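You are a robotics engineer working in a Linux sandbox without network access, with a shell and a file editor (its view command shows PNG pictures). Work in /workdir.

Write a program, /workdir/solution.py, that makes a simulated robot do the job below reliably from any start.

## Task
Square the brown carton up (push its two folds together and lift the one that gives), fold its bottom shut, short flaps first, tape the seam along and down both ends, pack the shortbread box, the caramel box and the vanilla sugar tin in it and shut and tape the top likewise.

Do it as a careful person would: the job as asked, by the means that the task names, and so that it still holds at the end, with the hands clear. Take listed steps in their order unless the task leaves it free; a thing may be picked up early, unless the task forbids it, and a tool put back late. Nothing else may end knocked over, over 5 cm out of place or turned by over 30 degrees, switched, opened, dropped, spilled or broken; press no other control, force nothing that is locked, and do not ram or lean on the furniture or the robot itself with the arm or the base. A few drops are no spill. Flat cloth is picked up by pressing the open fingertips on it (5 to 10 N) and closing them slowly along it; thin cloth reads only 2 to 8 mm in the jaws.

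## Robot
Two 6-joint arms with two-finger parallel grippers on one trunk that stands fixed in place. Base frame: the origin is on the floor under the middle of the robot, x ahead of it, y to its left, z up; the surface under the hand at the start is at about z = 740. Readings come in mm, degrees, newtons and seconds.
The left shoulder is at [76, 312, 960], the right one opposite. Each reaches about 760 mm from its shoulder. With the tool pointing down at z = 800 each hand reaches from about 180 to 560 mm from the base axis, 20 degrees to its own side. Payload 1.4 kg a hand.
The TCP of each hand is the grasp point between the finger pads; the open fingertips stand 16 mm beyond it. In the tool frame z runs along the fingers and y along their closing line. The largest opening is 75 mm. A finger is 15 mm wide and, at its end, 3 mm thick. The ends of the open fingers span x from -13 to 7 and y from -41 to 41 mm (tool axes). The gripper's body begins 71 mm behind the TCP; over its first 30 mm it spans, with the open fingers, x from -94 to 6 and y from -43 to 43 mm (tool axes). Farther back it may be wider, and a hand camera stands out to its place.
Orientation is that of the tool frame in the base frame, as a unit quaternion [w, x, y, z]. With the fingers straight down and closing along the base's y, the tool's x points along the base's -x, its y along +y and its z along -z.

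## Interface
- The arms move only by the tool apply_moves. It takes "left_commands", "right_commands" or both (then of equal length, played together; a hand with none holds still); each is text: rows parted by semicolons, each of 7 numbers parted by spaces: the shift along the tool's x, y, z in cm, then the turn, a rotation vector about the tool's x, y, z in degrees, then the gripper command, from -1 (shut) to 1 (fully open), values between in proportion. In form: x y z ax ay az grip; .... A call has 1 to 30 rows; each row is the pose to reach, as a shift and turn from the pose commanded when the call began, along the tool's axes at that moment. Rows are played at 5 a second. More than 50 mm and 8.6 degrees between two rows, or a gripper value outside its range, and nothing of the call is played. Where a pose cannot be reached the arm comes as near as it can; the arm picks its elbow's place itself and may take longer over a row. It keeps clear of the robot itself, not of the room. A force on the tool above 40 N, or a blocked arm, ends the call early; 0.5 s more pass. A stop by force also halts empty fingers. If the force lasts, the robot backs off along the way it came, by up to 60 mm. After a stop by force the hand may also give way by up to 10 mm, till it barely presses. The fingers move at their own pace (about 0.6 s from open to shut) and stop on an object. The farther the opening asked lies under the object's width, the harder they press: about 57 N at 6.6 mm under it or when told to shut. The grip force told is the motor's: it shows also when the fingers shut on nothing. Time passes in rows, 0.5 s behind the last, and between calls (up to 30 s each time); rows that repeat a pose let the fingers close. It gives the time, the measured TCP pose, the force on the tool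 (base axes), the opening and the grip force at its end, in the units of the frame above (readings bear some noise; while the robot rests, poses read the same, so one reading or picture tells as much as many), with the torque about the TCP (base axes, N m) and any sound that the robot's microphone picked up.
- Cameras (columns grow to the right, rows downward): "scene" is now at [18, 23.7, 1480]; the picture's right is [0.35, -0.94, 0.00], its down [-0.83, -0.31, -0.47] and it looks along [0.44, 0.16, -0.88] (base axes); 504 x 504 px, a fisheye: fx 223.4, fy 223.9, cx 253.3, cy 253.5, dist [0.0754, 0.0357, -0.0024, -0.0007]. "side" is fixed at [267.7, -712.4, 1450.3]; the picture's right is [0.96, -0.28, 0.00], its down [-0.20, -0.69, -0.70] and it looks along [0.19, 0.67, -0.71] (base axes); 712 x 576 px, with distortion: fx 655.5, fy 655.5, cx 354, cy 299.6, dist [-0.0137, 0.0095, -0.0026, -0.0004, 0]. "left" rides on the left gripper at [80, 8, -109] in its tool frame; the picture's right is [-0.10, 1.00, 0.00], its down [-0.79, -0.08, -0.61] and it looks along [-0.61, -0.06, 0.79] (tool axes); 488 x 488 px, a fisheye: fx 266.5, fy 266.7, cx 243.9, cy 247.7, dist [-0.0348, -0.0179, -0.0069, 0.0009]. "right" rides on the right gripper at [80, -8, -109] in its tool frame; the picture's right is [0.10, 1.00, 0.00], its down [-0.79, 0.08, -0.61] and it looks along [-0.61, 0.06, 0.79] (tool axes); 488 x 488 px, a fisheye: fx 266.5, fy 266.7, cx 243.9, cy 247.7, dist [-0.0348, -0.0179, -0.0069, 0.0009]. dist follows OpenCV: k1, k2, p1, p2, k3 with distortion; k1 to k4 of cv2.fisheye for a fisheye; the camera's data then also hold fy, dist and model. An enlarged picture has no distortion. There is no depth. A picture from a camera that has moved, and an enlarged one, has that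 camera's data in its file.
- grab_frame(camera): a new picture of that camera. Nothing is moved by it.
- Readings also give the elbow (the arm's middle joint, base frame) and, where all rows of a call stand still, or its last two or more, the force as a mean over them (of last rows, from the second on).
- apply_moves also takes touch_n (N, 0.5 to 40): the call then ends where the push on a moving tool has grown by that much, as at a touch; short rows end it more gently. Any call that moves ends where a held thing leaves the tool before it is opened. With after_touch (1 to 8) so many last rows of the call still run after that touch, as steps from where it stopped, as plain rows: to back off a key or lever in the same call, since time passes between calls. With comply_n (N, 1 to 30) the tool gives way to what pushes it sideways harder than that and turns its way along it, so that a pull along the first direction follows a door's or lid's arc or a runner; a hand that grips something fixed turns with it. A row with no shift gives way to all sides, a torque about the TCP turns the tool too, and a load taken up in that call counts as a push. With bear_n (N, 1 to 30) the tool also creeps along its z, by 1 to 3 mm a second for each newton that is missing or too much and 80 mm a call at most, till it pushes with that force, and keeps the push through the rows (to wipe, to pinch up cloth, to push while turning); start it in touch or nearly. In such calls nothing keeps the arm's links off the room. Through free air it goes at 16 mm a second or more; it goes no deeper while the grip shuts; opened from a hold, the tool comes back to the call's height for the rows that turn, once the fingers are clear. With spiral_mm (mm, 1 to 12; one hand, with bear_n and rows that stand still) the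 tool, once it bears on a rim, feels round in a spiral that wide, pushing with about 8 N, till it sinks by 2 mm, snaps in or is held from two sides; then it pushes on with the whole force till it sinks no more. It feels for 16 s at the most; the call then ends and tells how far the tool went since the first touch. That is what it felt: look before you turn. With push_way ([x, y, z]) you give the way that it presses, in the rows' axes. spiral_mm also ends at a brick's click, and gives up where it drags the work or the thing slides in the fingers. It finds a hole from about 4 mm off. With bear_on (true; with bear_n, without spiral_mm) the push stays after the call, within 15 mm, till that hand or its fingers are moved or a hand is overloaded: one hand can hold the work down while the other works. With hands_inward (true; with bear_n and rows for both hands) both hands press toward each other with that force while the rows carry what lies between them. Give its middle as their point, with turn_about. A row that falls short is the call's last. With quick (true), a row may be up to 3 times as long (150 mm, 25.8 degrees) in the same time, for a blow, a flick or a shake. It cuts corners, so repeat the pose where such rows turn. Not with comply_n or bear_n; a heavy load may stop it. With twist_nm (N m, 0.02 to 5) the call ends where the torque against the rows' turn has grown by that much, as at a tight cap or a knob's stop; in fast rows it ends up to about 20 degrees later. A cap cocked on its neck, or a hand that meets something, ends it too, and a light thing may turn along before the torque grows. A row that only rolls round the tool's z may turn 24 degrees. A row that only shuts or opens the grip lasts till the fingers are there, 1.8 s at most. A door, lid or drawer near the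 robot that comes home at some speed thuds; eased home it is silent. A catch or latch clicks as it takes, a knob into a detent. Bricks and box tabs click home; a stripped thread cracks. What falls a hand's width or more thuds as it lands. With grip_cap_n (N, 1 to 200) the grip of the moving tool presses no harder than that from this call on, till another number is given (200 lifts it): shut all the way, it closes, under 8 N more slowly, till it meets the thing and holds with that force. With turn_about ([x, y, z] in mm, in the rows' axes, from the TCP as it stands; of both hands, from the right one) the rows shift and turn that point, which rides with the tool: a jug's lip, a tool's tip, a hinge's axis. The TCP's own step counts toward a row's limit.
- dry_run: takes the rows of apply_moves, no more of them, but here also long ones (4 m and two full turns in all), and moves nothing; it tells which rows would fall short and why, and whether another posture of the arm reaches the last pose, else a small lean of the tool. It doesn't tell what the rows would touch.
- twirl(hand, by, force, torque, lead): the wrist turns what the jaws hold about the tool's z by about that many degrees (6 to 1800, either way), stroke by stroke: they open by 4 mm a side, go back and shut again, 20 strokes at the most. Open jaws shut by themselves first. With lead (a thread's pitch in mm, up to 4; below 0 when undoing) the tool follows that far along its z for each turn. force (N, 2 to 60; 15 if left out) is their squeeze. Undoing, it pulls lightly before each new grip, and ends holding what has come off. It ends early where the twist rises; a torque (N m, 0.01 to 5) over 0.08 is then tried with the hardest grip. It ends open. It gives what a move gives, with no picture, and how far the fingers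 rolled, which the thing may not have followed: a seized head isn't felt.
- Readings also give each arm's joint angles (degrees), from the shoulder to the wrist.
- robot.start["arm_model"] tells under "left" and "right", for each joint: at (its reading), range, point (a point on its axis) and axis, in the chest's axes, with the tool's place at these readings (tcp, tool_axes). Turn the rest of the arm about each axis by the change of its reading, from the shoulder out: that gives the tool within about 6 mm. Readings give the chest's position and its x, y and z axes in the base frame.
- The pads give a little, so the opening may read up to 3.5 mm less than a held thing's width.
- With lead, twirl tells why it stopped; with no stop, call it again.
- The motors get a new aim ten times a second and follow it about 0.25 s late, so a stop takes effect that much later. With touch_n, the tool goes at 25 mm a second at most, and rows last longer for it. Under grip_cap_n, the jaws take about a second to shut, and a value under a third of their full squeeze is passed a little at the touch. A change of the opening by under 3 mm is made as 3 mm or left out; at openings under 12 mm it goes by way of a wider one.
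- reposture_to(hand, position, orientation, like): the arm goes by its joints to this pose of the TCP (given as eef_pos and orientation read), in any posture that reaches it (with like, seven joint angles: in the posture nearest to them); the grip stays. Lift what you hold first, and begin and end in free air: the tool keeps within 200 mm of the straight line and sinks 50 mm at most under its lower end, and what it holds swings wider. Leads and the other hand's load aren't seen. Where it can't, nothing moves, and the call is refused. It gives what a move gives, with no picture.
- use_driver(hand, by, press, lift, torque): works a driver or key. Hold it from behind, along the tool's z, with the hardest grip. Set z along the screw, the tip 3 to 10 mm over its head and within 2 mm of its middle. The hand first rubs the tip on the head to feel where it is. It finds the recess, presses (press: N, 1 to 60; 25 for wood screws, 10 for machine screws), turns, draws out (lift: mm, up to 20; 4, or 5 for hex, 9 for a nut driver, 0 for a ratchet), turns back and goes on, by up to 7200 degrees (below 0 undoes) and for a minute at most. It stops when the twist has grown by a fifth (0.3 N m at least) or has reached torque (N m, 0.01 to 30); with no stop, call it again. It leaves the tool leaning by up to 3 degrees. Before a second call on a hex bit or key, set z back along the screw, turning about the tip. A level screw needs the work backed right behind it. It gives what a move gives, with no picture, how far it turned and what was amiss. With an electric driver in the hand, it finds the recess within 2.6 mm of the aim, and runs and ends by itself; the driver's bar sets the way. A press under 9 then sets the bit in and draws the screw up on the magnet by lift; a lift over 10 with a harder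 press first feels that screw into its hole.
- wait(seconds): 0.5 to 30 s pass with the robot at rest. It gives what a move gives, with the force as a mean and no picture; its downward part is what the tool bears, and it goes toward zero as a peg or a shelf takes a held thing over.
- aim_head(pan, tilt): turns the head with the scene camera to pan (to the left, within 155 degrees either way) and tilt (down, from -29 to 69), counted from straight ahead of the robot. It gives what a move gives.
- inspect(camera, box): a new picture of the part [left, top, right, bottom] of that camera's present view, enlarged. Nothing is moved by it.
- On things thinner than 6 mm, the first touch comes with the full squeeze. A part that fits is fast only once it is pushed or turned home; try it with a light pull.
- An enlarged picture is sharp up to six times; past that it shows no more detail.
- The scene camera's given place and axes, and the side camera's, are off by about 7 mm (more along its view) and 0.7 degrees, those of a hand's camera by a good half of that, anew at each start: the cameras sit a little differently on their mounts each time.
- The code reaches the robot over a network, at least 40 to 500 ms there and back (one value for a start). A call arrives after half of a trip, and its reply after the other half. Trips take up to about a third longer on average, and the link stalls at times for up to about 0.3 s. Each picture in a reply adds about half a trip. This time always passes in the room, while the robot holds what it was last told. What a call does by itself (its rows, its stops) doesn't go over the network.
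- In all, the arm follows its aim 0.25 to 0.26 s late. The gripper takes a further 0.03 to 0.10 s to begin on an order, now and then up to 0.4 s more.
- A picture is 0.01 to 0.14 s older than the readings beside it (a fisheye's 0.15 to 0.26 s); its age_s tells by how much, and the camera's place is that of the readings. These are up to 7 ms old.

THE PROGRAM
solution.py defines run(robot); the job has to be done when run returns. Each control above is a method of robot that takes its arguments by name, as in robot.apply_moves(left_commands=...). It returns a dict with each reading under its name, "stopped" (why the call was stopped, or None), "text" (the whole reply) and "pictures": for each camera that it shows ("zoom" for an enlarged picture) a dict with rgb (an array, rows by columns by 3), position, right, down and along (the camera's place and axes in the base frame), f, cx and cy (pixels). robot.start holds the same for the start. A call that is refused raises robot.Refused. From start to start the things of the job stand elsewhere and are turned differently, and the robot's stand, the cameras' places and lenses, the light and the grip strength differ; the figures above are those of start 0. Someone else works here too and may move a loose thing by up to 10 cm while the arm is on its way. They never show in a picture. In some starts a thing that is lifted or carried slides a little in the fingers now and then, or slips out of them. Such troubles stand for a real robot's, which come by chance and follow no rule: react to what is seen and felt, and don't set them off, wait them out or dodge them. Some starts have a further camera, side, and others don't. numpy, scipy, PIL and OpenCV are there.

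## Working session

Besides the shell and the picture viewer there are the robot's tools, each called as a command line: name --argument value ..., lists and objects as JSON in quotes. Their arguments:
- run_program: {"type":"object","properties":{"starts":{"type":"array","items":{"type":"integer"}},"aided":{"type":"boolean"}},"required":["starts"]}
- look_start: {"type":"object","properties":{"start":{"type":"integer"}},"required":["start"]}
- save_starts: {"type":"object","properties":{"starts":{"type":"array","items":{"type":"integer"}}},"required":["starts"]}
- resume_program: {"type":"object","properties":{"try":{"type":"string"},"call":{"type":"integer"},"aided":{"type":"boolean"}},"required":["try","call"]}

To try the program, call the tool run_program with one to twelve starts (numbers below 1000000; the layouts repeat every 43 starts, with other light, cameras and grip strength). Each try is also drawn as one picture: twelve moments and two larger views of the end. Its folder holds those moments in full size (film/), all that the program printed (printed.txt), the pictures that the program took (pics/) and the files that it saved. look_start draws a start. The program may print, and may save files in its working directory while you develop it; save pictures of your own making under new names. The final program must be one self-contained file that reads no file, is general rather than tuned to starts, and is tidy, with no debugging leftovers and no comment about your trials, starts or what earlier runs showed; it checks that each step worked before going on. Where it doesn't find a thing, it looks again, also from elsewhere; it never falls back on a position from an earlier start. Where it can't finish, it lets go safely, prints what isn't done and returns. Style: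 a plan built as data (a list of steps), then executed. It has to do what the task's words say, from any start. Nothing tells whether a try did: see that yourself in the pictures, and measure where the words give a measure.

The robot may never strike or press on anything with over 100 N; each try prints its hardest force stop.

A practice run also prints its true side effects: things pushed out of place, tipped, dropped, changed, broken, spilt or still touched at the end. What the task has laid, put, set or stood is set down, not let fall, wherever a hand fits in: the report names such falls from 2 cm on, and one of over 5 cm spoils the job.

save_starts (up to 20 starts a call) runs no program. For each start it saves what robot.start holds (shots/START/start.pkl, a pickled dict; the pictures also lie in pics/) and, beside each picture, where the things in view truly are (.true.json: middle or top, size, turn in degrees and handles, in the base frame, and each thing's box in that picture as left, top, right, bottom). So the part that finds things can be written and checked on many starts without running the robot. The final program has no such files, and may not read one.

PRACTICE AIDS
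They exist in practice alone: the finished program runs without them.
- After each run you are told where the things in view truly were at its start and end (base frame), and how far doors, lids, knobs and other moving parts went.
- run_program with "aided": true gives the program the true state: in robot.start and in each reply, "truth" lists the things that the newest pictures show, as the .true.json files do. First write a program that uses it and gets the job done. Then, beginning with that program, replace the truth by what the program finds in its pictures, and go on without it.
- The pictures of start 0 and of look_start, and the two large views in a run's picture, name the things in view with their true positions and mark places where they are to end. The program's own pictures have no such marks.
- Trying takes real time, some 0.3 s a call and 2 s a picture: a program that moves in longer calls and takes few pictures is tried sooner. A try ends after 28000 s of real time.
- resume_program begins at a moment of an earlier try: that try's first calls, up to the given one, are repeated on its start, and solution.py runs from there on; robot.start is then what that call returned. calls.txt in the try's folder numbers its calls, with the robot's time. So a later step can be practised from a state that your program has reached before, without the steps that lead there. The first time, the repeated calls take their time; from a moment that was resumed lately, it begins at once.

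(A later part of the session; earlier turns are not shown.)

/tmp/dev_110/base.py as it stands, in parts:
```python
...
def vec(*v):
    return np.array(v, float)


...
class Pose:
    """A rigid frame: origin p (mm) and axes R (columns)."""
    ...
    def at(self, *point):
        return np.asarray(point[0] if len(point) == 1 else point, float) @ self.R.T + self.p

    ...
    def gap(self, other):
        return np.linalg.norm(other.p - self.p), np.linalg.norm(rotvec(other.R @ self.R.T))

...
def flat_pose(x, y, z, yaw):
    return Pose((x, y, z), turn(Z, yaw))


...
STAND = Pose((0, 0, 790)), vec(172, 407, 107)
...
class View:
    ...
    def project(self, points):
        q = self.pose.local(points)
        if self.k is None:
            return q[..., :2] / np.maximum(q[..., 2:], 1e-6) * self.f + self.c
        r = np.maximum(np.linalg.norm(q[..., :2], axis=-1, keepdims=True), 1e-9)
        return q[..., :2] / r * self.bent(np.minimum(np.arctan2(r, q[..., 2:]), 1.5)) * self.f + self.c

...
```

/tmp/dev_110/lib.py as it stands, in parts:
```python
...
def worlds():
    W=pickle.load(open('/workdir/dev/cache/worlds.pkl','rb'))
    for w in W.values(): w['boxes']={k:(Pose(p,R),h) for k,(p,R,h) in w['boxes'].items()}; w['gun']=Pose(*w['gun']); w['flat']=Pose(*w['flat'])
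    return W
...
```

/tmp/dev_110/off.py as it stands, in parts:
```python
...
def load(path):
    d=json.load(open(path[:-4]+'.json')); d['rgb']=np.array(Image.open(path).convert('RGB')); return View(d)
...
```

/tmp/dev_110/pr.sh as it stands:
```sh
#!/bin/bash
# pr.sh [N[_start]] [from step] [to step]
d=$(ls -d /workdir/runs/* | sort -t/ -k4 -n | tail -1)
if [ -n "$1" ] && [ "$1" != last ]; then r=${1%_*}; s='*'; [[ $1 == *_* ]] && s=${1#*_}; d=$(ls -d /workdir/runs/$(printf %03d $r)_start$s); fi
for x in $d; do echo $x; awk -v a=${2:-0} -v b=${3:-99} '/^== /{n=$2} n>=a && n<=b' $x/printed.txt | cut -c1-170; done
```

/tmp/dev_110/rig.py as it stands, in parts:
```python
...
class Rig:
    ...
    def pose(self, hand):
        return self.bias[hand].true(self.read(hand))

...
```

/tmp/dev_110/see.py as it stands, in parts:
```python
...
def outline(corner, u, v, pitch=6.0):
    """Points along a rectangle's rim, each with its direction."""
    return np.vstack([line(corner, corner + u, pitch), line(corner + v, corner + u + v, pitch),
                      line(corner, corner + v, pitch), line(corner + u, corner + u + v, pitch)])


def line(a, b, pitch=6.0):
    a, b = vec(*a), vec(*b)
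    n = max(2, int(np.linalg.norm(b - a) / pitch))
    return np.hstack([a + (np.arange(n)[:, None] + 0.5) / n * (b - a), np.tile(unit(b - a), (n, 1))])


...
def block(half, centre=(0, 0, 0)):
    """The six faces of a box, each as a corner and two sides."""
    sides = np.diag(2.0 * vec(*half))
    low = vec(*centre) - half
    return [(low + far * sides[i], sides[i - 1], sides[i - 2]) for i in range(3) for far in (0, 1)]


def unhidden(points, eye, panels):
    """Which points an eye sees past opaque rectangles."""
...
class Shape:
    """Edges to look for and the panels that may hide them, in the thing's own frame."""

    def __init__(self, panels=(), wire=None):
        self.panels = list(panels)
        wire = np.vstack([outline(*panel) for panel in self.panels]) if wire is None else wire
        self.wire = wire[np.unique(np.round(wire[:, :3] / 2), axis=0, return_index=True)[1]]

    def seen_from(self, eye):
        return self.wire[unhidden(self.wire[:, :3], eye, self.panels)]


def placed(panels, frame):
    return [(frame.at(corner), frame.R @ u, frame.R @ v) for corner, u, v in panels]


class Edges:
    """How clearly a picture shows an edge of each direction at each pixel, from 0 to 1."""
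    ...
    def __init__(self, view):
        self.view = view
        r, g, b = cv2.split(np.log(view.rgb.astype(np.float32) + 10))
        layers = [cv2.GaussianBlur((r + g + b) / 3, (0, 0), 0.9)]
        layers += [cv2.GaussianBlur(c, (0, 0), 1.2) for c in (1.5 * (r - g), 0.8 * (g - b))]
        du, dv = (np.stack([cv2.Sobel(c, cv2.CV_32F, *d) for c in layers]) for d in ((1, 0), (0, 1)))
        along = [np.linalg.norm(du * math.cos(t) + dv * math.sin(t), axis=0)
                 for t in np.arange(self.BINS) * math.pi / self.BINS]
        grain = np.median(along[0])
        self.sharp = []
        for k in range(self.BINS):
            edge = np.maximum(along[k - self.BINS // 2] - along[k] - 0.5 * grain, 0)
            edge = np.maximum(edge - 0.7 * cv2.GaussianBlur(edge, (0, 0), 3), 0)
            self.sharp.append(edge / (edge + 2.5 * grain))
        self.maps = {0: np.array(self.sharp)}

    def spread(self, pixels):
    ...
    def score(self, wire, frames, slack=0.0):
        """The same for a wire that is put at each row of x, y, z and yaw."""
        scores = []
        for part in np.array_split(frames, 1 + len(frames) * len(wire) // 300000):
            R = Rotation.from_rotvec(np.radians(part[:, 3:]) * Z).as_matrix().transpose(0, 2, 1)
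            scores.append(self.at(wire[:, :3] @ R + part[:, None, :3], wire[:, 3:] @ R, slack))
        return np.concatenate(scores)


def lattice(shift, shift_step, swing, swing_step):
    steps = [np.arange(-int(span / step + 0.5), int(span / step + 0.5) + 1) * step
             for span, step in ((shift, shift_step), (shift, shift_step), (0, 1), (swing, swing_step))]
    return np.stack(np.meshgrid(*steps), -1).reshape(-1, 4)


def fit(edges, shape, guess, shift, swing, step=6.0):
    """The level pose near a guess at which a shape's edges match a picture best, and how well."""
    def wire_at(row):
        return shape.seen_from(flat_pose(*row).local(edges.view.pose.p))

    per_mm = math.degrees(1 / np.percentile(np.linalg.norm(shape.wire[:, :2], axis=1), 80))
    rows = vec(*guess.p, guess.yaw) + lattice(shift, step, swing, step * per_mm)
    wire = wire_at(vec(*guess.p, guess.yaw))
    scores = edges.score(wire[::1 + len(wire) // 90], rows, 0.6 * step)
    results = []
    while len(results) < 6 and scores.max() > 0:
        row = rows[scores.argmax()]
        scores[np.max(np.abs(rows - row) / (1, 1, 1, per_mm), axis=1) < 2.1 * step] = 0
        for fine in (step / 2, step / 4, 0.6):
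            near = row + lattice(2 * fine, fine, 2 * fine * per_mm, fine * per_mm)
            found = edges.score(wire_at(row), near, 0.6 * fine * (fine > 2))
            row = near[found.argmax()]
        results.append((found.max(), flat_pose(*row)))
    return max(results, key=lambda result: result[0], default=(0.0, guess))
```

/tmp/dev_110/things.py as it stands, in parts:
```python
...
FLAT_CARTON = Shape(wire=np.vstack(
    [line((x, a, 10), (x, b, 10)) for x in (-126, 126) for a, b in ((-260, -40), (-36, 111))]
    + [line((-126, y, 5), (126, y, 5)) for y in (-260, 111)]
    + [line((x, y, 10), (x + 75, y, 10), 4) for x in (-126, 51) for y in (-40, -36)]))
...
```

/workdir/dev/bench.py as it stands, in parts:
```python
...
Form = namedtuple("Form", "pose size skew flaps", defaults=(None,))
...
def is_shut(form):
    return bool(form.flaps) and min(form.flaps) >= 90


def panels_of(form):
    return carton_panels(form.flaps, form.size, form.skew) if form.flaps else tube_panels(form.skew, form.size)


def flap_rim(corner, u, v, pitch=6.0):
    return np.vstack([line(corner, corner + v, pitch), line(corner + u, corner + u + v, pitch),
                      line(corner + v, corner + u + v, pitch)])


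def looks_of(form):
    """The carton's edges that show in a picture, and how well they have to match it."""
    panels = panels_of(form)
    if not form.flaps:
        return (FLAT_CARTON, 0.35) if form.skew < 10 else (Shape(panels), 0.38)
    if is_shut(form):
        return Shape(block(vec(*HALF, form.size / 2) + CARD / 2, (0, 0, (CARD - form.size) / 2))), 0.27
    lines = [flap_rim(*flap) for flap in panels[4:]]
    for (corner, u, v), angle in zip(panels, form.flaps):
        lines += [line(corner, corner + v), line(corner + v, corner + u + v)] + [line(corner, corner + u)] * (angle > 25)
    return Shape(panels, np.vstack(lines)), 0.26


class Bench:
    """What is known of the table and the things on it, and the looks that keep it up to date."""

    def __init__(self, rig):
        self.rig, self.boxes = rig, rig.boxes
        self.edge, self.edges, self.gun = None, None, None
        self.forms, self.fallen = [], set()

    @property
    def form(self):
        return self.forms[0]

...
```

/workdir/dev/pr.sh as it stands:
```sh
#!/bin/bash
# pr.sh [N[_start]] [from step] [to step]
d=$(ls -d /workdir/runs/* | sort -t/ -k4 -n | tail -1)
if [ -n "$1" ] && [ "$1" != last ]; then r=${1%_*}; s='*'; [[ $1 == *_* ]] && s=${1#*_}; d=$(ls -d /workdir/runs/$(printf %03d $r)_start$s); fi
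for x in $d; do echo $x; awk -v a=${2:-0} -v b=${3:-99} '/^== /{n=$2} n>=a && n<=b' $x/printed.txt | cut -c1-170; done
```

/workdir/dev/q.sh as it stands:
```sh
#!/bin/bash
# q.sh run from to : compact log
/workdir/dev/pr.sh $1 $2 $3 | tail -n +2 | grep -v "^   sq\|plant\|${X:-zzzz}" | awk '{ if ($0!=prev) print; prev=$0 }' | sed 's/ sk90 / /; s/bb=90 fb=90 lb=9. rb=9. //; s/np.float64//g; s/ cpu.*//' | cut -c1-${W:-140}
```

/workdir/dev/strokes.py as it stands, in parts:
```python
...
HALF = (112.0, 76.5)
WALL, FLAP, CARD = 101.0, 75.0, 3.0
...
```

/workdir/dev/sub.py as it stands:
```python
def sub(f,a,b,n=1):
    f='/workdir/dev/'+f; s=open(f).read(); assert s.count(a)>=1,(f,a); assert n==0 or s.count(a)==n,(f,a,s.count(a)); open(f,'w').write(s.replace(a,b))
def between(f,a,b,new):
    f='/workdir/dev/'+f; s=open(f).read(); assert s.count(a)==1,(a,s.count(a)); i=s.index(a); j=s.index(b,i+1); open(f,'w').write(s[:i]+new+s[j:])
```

```bash
cd /workdir/dev; for r in 110_0 110_2 110_14 110_4 111_2 111_14 111_13 111_9; do ./pr.sh $r | grep -A4 "plan raising" | grep -v "^--" | grep -v "^==" | grep -v flaps | cut -c1-130 | tr '\n' '|' | sed 's/  */ /g; s/see carton//g; s/plan raising/\n  R/g; s/err ([^)]*)//g'; echo " <- $r"; done; cat > t.py <<'E'
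from lib import *
for s,w in worlds().items():
    P,h=w['boxes']['leaflet']; f=P.at(-20,0,-h[2]); print(s,'edge %.0f'%w['edge'],'foot',f.round(),'yaw %.0f'%P.yaw,'lean %.0f'%math.degrees(math.asin(P.R[0,2])),'flat',w['flat'].p.round(),'%.0f'%w['flat'].yaw)
print(STAND)
E
python3 t.py; sed -n '/^def clearance/,/^class View/p' base.py
```

```text
 
  R ('12', ([450.0 -150.0 916.5 | x -0.64 0.77 0.00], 'left', (1, -50, 20.0), 40, 0))|  (433 -158 -4) sc 0.41 sk90 lying |  (452 -143 131) sc 0.36 sk82 | 
  R ('13', ([465.0 -150.0 844.0 | x -0.64 0.77 0.00], 'left', (1, -40, 16.0), 28, 0))|  (416 -171 13) sc 0.59 sk90 lying |  (453 -156 129) sc 0.35 sk90 | <- 110_0
 
  R ('3', ([450.0 -170.0 916.5 | x -0.64 0.77 0.00], 'right', (-1, -30, 30.0), 50, 12))|  (375 -197 -3) sc 0.47 sk90 lying |  (473 -141 129) sc 0.37 sk82 | <- 110_2
 
  R ('11', ([450.0 -150.0 916.5 | x -0.64 0.77 0.00], 'left', (1, -70, 28.0), 50, 0))|  (380 -95 -14) sc 0.65 sk90 lying |  (431 -134 132) sc 0.43 sk78 | <- 110_14
 
  R ('13', ([450.0 -150.0 916.5 | x -0.64 0.77 0.00], 'left', (1, -50, 20.0), 28, 0))|  (504 -177 9) sc 0.42 sk90 lying |  (433 -145 129) sc 0.35 sk78 | <- 110_4
 
  R ('2', ([450.0 -170.0 916.5 | x -0.64 0.77 0.00], 'right', (-1, -30, 30.0), 50, 12))|  (371 -193 -4) sc 0.45 sk86 lying |  (458 -169 135) sc 0.33 sk82 | <- 111_2
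 
  R ('11', ([450.0 -150.0 916.5 | x -0.64 0.77 0.00], 'left', (1, -70, 28.0), 50, 0))|  (381 -93 -13) sc 0.68 sk90 lying |  (434 -137 131) sc 0.39 sk82 | <- 111_14
 
  R ('13', ([450.0 -150.0 916.5 | x -0.64 0.77 0.00], 'left', (1, -50, 20.0), 28, 0))|  (502 -168 4) sc 0.56 sk90 lying |  (434 -146 129) sc 0.40 sk78 | 
  R ('5', ([490.0 -210.0 844.0 | x -0.64 0.77 0.00], 'right', (-1, -20, 8.0), 28, 0))|  (439 -168 15) sc 0.45 sk90 lying |  (486 -218 130) sc 0.40 sk90 | <- 111_13
 
  R ('4', ([365.0 -210.0 916.5 | x 0.17 0.98 0.00], 'right', (1, 40, -40.0), 50, 0))|  (379 -158 4) sc 0.51 sk90 lying |TROUBLE the carton was not found @ ['stand_up', 'find_carton', '_f', 'find']| <> c(368 -158 855) y-103 t66 bb=-19 ft=2 lw=71 |  (486 -241 76) sc 0.29 (retry 0.22) sk86 | <- 111_9
0 edge 252 foot [ 654. -200.  742.] yaw 9 lean 30 flat [430. -99. 740.] -2
1 edge 254 foot [683. -62. 742.] yaw 14 lean 29 flat [507.  -4. 740.] -9
2 edge 190 foot [ 602. -208.  742.] yaw -3 lean 33 flat [ 352. -149.  740.] -2
4 edge 302 foot [ 726. -169.  742.] yaw 4 lean 30 flat [ 493. -157.  740.] 11
5 edge 302 foot [717. -82. 742.] yaw 19 lean 28 flat [456.  -8. 740.] 5
6 edge 296 foot [683. -88. 742.] yaw -6 lean 33 flat [ 470. -106.  740.] 8
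7 edge 254 foot [709.  -3. 742.] yaw -7 lean 30 flat [426.  -4. 740.] -6
9 edge 192 foot [ 512. -202.  742.] yaw 5 lean 30 flat [ 302. -102.  740.] 13
13 edge 300 foot [ 745. -281.  742.] yaw -3 lean 33 flat [ 491. -152.  740.] 6
14 edge 202 foot [629. -77. 742.] yaw 2 lean 33 flat [395.  -8. 740.] -12
16 edge 300 foot [ 721. -199.  742.] yaw -1 lean 33 flat [ 498. -105.  740.] 0
([0.0 0.0 790.0 | x 1.00 0.00 0.00 | z 0.00 0.00 1.00], array([172., 407., 107.]))
def clearance(arm, boxes=(), other_arm=None):
    """The least distance from an arm to the table, the robot's stand, the boxes and the other arm."""
    centres, radii = arm
    near = np.minimum(centres[..., 2] - TABLE, np.hypot(centres[..., 0], centres[..., 1]) - 45.0)
    for frame, half in (STAND, *boxes):
        near = np.minimum(near, box_distance(centres, frame, half))
    if other_arm is not None:
        apart = cdist(other_arm[0][0], centres.reshape(-1, 3)) - other_arm[1][:, None]
        near = np.minimum(near, apart.min(0).reshape(near.shape))
    return (near - radii).min(-1)


# ---------------------------------------------------------------- cameras

class View:
```

```bash
cd /workdir/dev; W=170 X='roll \|plan fold\|plan crimp' ./q.sh 111_13 11 11 | head -60; W=170 ./q.sh 111_13 14 14 | head -32
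```

```text
== 11 tape the bottom along and down both ends [0] call 198 t 569
  plan taping ('11', (5, (50, 0), (0, 60, -55)))
  see tape gun (501 -513 9) sc 0.71  err (-0.7 4.4 -0.1)
  plan parking ('10', ([447.5 -524.6 778.0 | x 0.88 0.48 0.00],))
  see tape gun (506 -517 9) sc 0.76  err (4.2 0.3 0.2)
   !stop 206 stopped in row 4 (right hand): the held thing left the tool; the comma
        L(291 389 984) F(0 1 -0) o29.5 R(473 -549 813) F(0 -1 0) <> c(361 -173 866) y-49 t90 bb=53 fb=53 lb=93 rb=92 lw=88 
   ! 206 stopped in row 4 (right hand): the held thing left the tool; the commanded pose is now the measured one
TROUBLE a move was stopped: stopped in row 4 (right hand): the held thing left the tool; the commanded pose is now the measured one @ ['tape', 'move_gun', 'take_gun', 'go
 <> c(361 -173 866) y-49 t90 bb=53 fb=53 lb=93 rb=92 lw=88 
  see carton (422 -122 132) sc 0.48  err (0.8 2.7 0.1)
  see tape gun (499 -529 10) sc 0.80  err (-0.6 5.0 0.4)
== 11 tape the bottom along and down both ends [1] call 217 t 606
  plan taping ('11', (5, (50, 0), (0, 60, -55)))
  see tape gun (499 -529 10) sc 0.77  err (-0.6 5.0 0.2)
  plan parking ('11', ([476.0 -540.8 778.0 | x 0.86 0.50 0.00],))
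  see tape gun (506 -530 11) sc 0.75  err (6.2 4.3 0.7)
    grip 0.22 moved (2 7)
  see tape gun (467 -535 19) sc 0.73  err (-3.8 7.7 -11.2)
TROUBLE out of the right arm's reach @ ['tape', 'take_gun', 'hover', 'travel']
 <> c(361 -173 866) y-49 t90 bb=53 fb=53 lb=93 rb=92 lw=88 
  see carton (422 -122 132) sc 0.48  err (0.8 2.7 0.1)
== 11 tape the bottom along and down both ends [2] call 243 t 660
  plan taping ('11', (5, (50, 0), (0, 60, -55)))
  see tape gun (469 -539 30) sc 0.76  err (-1.8 3.6 -0.2)
  plan parking ('11', ([469.2 -539.4 778.0 | x 0.87 0.49 0.00],))
  see tape gun (472 -542 30) sc 0.73  err (0.9 0.8 0.3)
  plan taping ('11', (5, (50, 0), (0, 60, -55)))
  see carton (421 -121 132) sc 0.40  err (0.2 3.3 0.3)
hold    L(366 -62 919) F(-2 1 17) o24.8
 <> c(364 -171 866) y-48 t90 bt=2 lw=87 
   at (81 1 3)
    grip 0.79 moved (1 5)
    grip 0.81 moved (0 0)
    grip 0.83 moved (0 0)
   ! 278 heard: snap
    grip 0.79 moved (1 0)
  see carton (438 -122 138) sc 0.40  err (2.7 -0.3 0.2)
   orange [0.35, 0.87, 0.36]
   orange [0.47, 1.23, 0.46]
   orange [-0.25, -0.04, 0.18]
== 14 pack the shortbread box [0] call 341 t 962
  goods short [(0.84)] (626 208 769 -63) (628 208 769 116)
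  plan relaying ('9', ([355.0 0.0 760.0 | x 0.17 0.98 0.00], 1))
  plan relaying ('0', ([385.0 -60.0 760.0 | x 0.77 0.64 0.00], 1))
   picking 11 (-1, -30, 0, 0)
   refind 0.77 top 0.96 (629 207 -63) (628 208 769 116)
picked  L(625 210 795) F(-4 0 -3) o54.0
down    L(388 -59 806) F(-3 1 15) o54.0
   refind 0.29 top 0.68 (401 -54 33) (433 -29 765 33)
TROUBLE the shortbread box is not where it was @ ['pack', 'pick', 'hover', '<lambda>', 'refind_goods']
 <> c(543 -169 792) y-50 t90 ft=-4 lw=88 
  see carton (486 -218 130) sc 0.46  err (0.5 1.5 0.7)
== 14 pack the shortbread box [1] call 370 t 1030
  goods short [(0.37)] (434 -27 760 31) (433 -29 765 33)
  plan relaying ('9', ([355.0 0.0 760.0 | x 0.17 0.98 0.00], 1))
   picking 9 (-1, 0, -7, 0)
   refind 0.63 top 0.96 (434 -25 33) (433 -29 765 33)
picked  L(430 -26 790) F(2 -1 -3) o56.9
down    L(356 -0 767) F(1 0 6) o55.1
   refind 0.79 top 0.86 (359 2 80) (358 0 760 -100)
picked  R(358 -3 787) F(0 0 -2) o54.0
  see carton (486 -218 130) sc 0.46  err (0.6 2.1 0.1)
down    R(463 -244 772) F(2 -1 2) o54.0
   inside 0.25
  see carton (481 -224 130) sc 0.47  err (1.8 1.1 0.1)
```

```bash
cd /workdir/dev; cat > t.py <<'E'
from lib import *
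run='111_start13'
calls=[l.split() for l in open('/workdir/runs/'+run+'/calls.txt') if l[0].isdigit()]
pc=[int(c[0]) for c in calls if c[3] in('inspect','grab_frame')]
pics=[f for f in sorted(glob.glob('/workdir/runs/'+run+'/pics/*.png'),key=lambda f:int(os.path.basename(f).split('_')[0])) if not os.path.basename(f).startswith('000')]
print([(c,os.path.basename(p)) for c,p in zip(pc,pics) if 198<c<256 or 285<c<300])
E
python3 t.py
```

```text
[(199, '240_zoom.png'), (202, '243_right.png'), (215, '257_zoom.png'), (216, '258_scene.png'), (217, '259_zoom.png'), (218, '260_zoom.png'), (221, '263_right.png'), (228, '270_right.png'), (236, '279_right.png'), (243, '286_zoom.png'), (244, '287_zoom.png'), (247, '290_right.png'), (255, '299_zoom.png'), (291, '338_zoom.png'), (294, '341_right.png'), (296, '343_side.png'), (297, '344_zoom.png'), (299, '346_zoom.png')]
```

```bash
cd /workdir/dev; ./sheet.py 111_13 "243,270,279,290,341,344" 3 480
```

```text
/workdir/runs/111_start13 6 (1440, 960)
```

View /tmp/a.png

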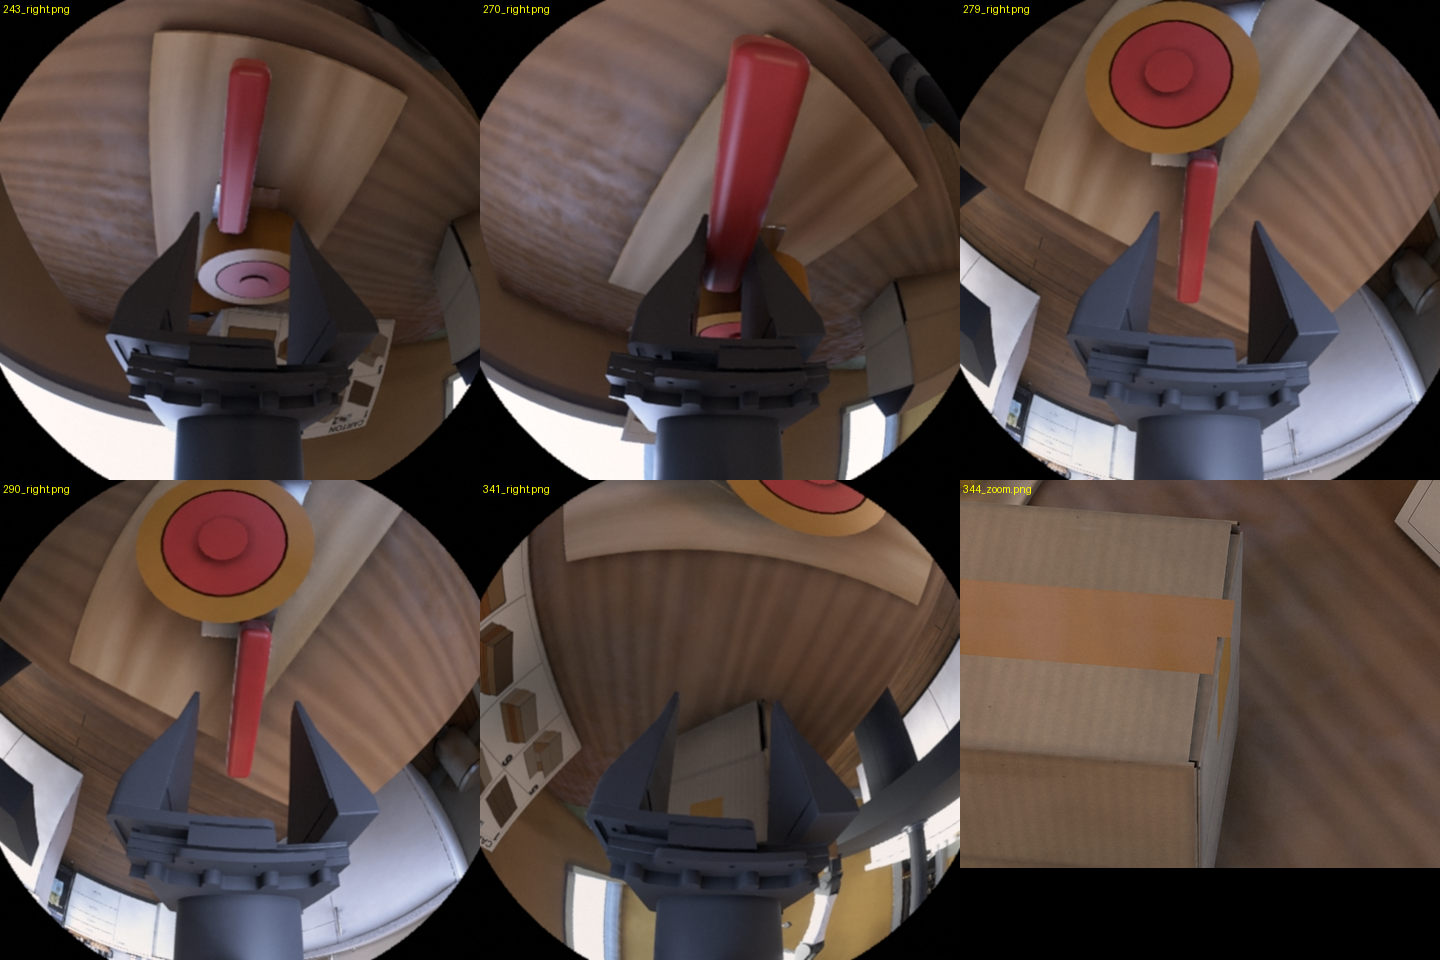

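```bash
cd /workdir/dev; rm -rf /tmp/dev_111; mkdir /tmp/dev_111; cp *.py /tmp/dev_111/; cat > /tmp/ed.py <<'E'
from sub import *
sub('see.py','''    """Edges to look for and the panels that may hide them, in the thing's own frame."""

    def __init__(self, panels=(), wire=None):
        self.panels = list(panels)
        wire = np.vstack([outline(*panel) for panel in self.panels]) if wire is None else wire
        self.wire = wire[np.unique(np.round(wire[:, :3] / 2), axis=0, return_index=True)[1]]
''','''    """Edges to look for and the panels that may hide them, in the thing's own frame; plain panels show no other edges."""

    def __init__(self, panels=(), wire=None, plain=False):
        self.panels, self.plain = list(panels), plain
        wire = np.vstack([outline(*panel) for panel in self.panels]) if wire is None else wire
        self.wire = wire[np.unique(np.round(wire[:, :3] / 2), axis=0, return_index=True)[1]]
''')
sub('see.py','''        return np.concatenate(scores)
''','''        return np.concatenate(scores)

    def stray(self, panels):
        """The share of some panels' faces on which the picture has strong edges, away from the panels' rims."""
        view = self.view
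        faces = np.zeros_like(view.clear)
        for corner, u, v in panels:
            cv2.fillConvexPoly(faces, view.project(corner + np.array([0 * u, u, u + v, v])).astype(int), 1)
        rims = np.vstack([outline(*panel, 4) for panel in panels])[:, :3]
        radius = round(5 * view.f[0] / np.linalg.norm(rims.mean(0) - view.pose.p))
        for u, v in view.project(rims[unhidden(rims, view.pose.p, panels)]):
            cv2.circle(faces, (int(u), int(v)), radius, 0, -1)
        faces &= view.clear
        return np.sum(faces * self.strong) / (faces.sum() + 1)
''')
sub('see.py','''        self.maps = {0: np.array(self.sharp)}
''','''        self.maps, self.strong = {0: np.array(self.sharp)}, np.max(self.sharp, axis=0) > 0.55
''')
sub('see.py','''        results.append((found.max(), flat_pose(*row)))
    return max(results, key=lambda result: result[0], default=(0.0, guess))''','''        pose = flat_pose(*row)
        results.append((found.max() - (2 * edges.stray(placed(shape.panels, pose)) if shape.plain else 0), pose))
    return max(results, key=lambda result: result[0] - 0.04 * guess.gap(result[1])[1] / swing, default=(0.0, guess))''')
between('bench.py','def looks_of(form):','class Bench:','''def looks_of(form):
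    """The carton's edges that show in a picture, and how well they have to match it."""
    panels = panels_of(form)
    if not form.flaps:
        return (FLAT_CARTON, 0.35) if form.skew < 10 else (Shape(panels, plain=True), 0.3)
    if is_shut(form):
        walls = block(vec(*HALF, form.size / 2) + CARD / 2, (0, 0, (CARD - form.size) / 2))
        tape = block((HALF[0] + 2, 24, 25), (0, 0, CARD - 24.5))
        return Shape(walls + tape, Shape(walls).wire, True), 0.2
    lines = [flap_rim(*flap) for flap in panels[4:]]
    for (corner, u, v), angle in zip(panels, form.flaps):
        lines += [line(corner, corner + v), line(corner + v, corner + u + v)] + [line(corner, corner + u)] * (angle > 25)
    return Shape(panels, np.vstack(lines), True), 0.2


''')
E
python3 /tmp/ed.py; cat > forms2.py <<'E'
from lib import *
import sys
D=pickle.load(open('cache/forms.pkl','rb'))
part=int(sys.argv[1]); res=[]
for name,n,f,(p,R,size,skew,flaps),fix in D[part::2]:
    if name=='111_start14' and n>12 or name in('111_start9','111_start2') and n>(4 if name[-1]=='9' else 12): continue
    if name[:3]=='110' and name!='110_start0' and n>5 or n>(20 if name[:3]=='110' else 24): continue
    P=Pose(p,R); F=Form(P,size,skew,flaps); k=int(os.path.basename(f)[:3]); out=[]
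    later=[g for g in sorted(glob.glob(os.path.dirname(f)+'/*_zoom.png')) if k<int(os.path.basename(g)[:3])<k+5]
    for g in [f]+later[:1]:
        v=load(g); v.pose=Pose(*fix)*v.pose; E=Edges(v); shape=looks_of(F)[0]; sc,Q=fit(E,shape,P,20,10,5.4)
        out.append((sc,E.stray(placed(shape.panels,Q))))
    print(name[:3]+'_'+name[9:],n,'shut' if is_shut(F) else 'open' if flaps else 'tube',' '.join('%.2f/%.0f'%(a,1000*b) for a,b in out),flush=True)
E
export OMP_NUM_THREADS=1; python3 forms2.py 0 > /tmp/f0.txt 2>&1 & python3 forms2.py 1 > /tmp/f1.txt 2>&1; wait; cat /tmp/f0.txt /tmp/f1.txt | sort -k3,3 -k4,4 | awk '{printf "%s:%s %s %s %s | ",$1,$2,$3,$4,$5}' | cut -c1-3500
```

```text
^^^^^^^:    | ^^^^^^^:    | out.append((sc,E.stray(placed(shape.panels,Q)))):    | out.append((sc,E.stray(placed(shape.panels,Q)))):    | File:"/workdir/dev/forms2.py", line 12, in | File:"/workdir/dev/forms2.py", line 12, in | AttributeError::'Edges' object has no | AttributeError::'Edges' object has no | Traceback:(most recent call last): | Traceback:(most recent call last): | Traceback (most recent call last):
  File "/tmp/ed.py", line 1, in <module>
    from sub import *
ModuleNotFoundError: No module named 'sub'
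```

```bash
cd /workdir/dev; export PYTHONPATH=/workdir/dev; python3 /tmp/ed.py; export OMP_NUM_THREADS=1; python3 forms2.py 0 > /tmp/f0.txt 2>&1 & python3 forms2.py 1 > /tmp/f1.txt 2>&1; wait; cat /tmp/f0.txt /tmp/f1.txt | sort -k3,3 -k4,4 | awk '{printf "%s:%s %s %s %s | ",$1,$2,$3,$4,$5}' | cut -c1-3500
```

```text
import:cv2    | import:cv2    | from:base import *  | from:base import *  | from:lib import *  | from:lib import *  | from:off import *  | from:off import *  | File:"/workdir/dev/forms2.py", line 1, in | File:"/workdir/dev/forms2.py", line 1, in | File:"/workdir/dev/lib.py", line 1, in | File:"/workdir/dev/lib.py", line 1, in | File:"/workdir/dev/off.py", line 2, in | File:"/workdir/dev/off.py", line 2, in | File:"/workdir/dev/base.py", line 6, in | File:"/workdir/dev/base.py", line 6, in | ModuleNotFoundError::No module named 'cv2' | ModuleNotFoundError::No module named 'cv2' | Traceback:(most recent call last): | Traceback:(most recent call last): | 
```

```bash
cd /workdir/dev; grep -c stray see.py; export OMP_NUM_THREADS=1; python3 forms2.py 0 > /tmp/f0.txt 2>&1 & python3 forms2.py 1 > /tmp/f1.txt 2>&1; wait; cat /tmp/f0.txt /tmp/f1.txt | sort -k3,3 -k4,4 | awk '{printf "%s:%s %s %s %s | ",$1,$2,$3,$4,$5}' | cut -c1-3500
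```

```text
2
111_2:8 open 0.24/69 0.23/67 | 111_2:11 open 0.25/45 -0.12/76 | 111_2:7 open 0.25/62 0.06/128 | 110_0:18 open 0.27/26 0.21/40 | 110_0:16 open 0.27/27 0.23/41 | 111_13:22 open 0.27/53 0.26/55 | 111_2:9 open 0.27/58 0.24/73 | 110_0:17 open 0.28/30 0.14/70 | 110_0:8 open 0.29/33 0.24/37 | 110_0:14 open 0.30/20 0.00/0 | 110_0:7 open 0.30/39 0.15/85 | 111_13:20 open 0.30/42 0.30/35 | 111_2:10 open 0.30/48 0.31/45 | 110_4:5 open 0.31/27 0.12/80 | 111_13:19 open 0.31/40 0.05/133 | 110_0:5 open 0.32/26 0.11/86 | 111_13:21 open 0.32/36 0.22/73 | 111_14:8 open 0.32/46 0.32/35 | 110_2:5 open 0.32/48 0.15/94 | 110_0:15 open 0.33/18 0.12/78 | 111_13:17 open 0.33/35 0.19/101 | 110_0:6 open 0.34/12 0.27/32 | 110_0:13 open 0.34/14 0.00/0 | 110_0:9 open 0.34/20 0.00/0 | 111_13:16 open 0.34/29 0.00/0 | 111_14:9 open 0.34/33 0.15/100 | 111_14:11 open 0.34/34 0.24/5 | 111_14:10 open 0.34/38 0.27/42 | 111_13:10 open 0.34/43 0.27/52 | 110_0:19 open 0.35/13 0.19/36 | 111_13:18 open 0.35/31 0.31/50 | 111_13:9 open 0.35/37 0.04/136 | 111_13:6 open 0.36/22 0.26/51 | 111_13:5 open 0.36/34 0.14/107 | 110_0:12 open 0.37/13 0.00/0 | 111_14:5 open 0.37/30 0.12/102 | 111_13:8 open 0.37/35 0.35/35 | 111_14:7 open 0.37/38 0.06/122 | 110_14:5 open 0.38/23 0.09/108 | 111_13:14 open 0.38/30 0.00/0 | 111_13:11 open 0.38/40 0.01/0 | 111_2:6 open 0.39/32 0.33/51 | 111_2:5 open 0.39/33 0.14/114 | 111_13:7 open 0.39/39 0.12/102 | 111_14:6 open 0.40/24 0.32/46 | 111_13:15 open 0.41/28 0.00/0 | 111_13:23 open 0.42/36 0.00/0 | 111_2:12 shut 0.23/47  | 111_13:12 shut 0.34/31  | 110_0:20 shut 0.35/13 0.00/0 | 110_0:10 shut 0.36/15 0.27/31 | 111_14:12 shut 0.37/31  | 111_13:24 shut 0.39/17  | 110_0:3 tube 0.39/13 0.35/14 | 111_9:3 tube 0.43/14 0.39/12 | 110_4:3 tube 0.43/15 0.42/10 | 110_0:4 tube 0.43/25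 0.15/61 | 111_2:3 tube 0.43/25 0.43/17 | 110_2:4 tube 0.43/31 0.16/51 | 110_2:3 tube 0.45/23 0.47/15 | 111_2:4 tube 0.45/25 0.13/53 | 111_13:13 tube 0.45/27 0.12/111 | 111_13:3 tube 0.46/24 0.44/22 | 111_14:3 tube 0.49/12 0.49/11 | 110_14:3 tube 0.51/11 0.50/10 | 110_0:11 tube 0.52/13 0.22/69 | 111_9:4 tube 0.52/16 0.43/22 | 110_4:4 tube 0.54/12 0.18/77 | 110_14:4 tube 0.56/22 0.41/68 | 111_14:4 tube 0.57/23 0.43/70 | 111_13:4 tube 0.62/22 0.23/91 | 
```

```bash
cd /workdir/dev; Z=1 ./sheet.py 110_0 "154,155,165,166,167,187,188,297,298" 4 380; sed -n '/^def hand_balls/,/^def clearance/p' base.py
```

```text
/workdir/runs/110_start0 4 (1520, 380)
def hand_balls(opening):
    """Balls (x, y, z, radius) in the tool frame that cover the gripper and its camera, from the tips on."""
    finger = np.array([(0, 2, 11, 6), (-2, 4, 0, 8), (-8, 7, -14, 13), (-20, 10, -32, 18), (-5, 12, -50, 14),
                       (-40, 12, -48, 18), (-75, 12, -62, 20)]) + vec(0, opening / 2, 0, 0)
    half = np.vstack([finger, [(x, 25, -88, 20) for x in (-12, -44, -76)]])
    return np.vstack([np.hstack([half, half * vec(1, -1, 1, 1)]).reshape(-1, 4),
                      [(-44, 0, -120, 38), (-44, 0, -166, 40), (15, 0, -125, 16), (45, 0, -128, 16), (80, 0, -120, 27)]])


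def arm_balls(hand, q, balls):
    """Centres and radii of the balls that cover the whole arm, for many postures at once."""
    q = np.radians(np.atleast_2d(q))
    s = SIGN[hand]

    def about(axis, angles):
        return Rotation.from_rotvec(angles[:, None] * axis).as_matrix()

    R = about(Z, -s * q[:, 0])
    shoulder = arm_base(hand) + R @ vec(20, 0, 0)
    R = R @ about(Y, q[:, 1])
    elbow = shoulder + R @ vec(0, 0, UPPER_ARM)
    R = R @ about(Y, q[:, 2] - math.pi / 2)
    knuckle, wrist = (elbow + R @ vec(along, 0, FOREARM[1]) for along in (40, FOREARM[0]))
    R = R @ about(Y, q[:, 3])
    swivel, motor = (wrist + R @ vec(WRIST, 0, up) for up in (0, 62))
    R = R @ about(Z, s * (q[:, 4] - math.pi / 2)) @ about(X, -s * q[:, 5])
    on_tool = vec(HAND, 0, -TCP_OFFSET) + balls[:, :3] @ FORWARD.T
    spans = (shoulder + 14 * Z, elbow, 4), (knuckle, wrist, 6), (swivel, motor, 2)
    links = [np.linspace(a, b, n, axis=1) for a, b, n in spans]
    centres = np.concatenate([swivel[:, None] + on_tool @ R.transpose(0, 2, 1), *links], axis=1)
    return centres, np.r_[balls[:, 3], np.full(12, 44.0)]


def box_distance(points, frame, half):
    x, y, z = q = np.abs(frame.R.T @ (points.reshape(-1, 3) - frame.p).T) - half[:, None]
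    outside = np.sqrt((np.maximum(q, 0) ** 2).sum(0))
    return (outside + np.minimum(np.maximum(np.maximum(x, y), z), 0)).reshape(points.shape[:-1])


def panel_distance(points, corner, u, v):
    a, b = (np.clip((points - corner) @ side / (side @ side), 0, 1)[..., None] for side in (u, v))
    return np.linalg.norm(points - corner - a * u - b * v, axis=-1)


def clearance(arm, boxes=(), other_arm=None):
```

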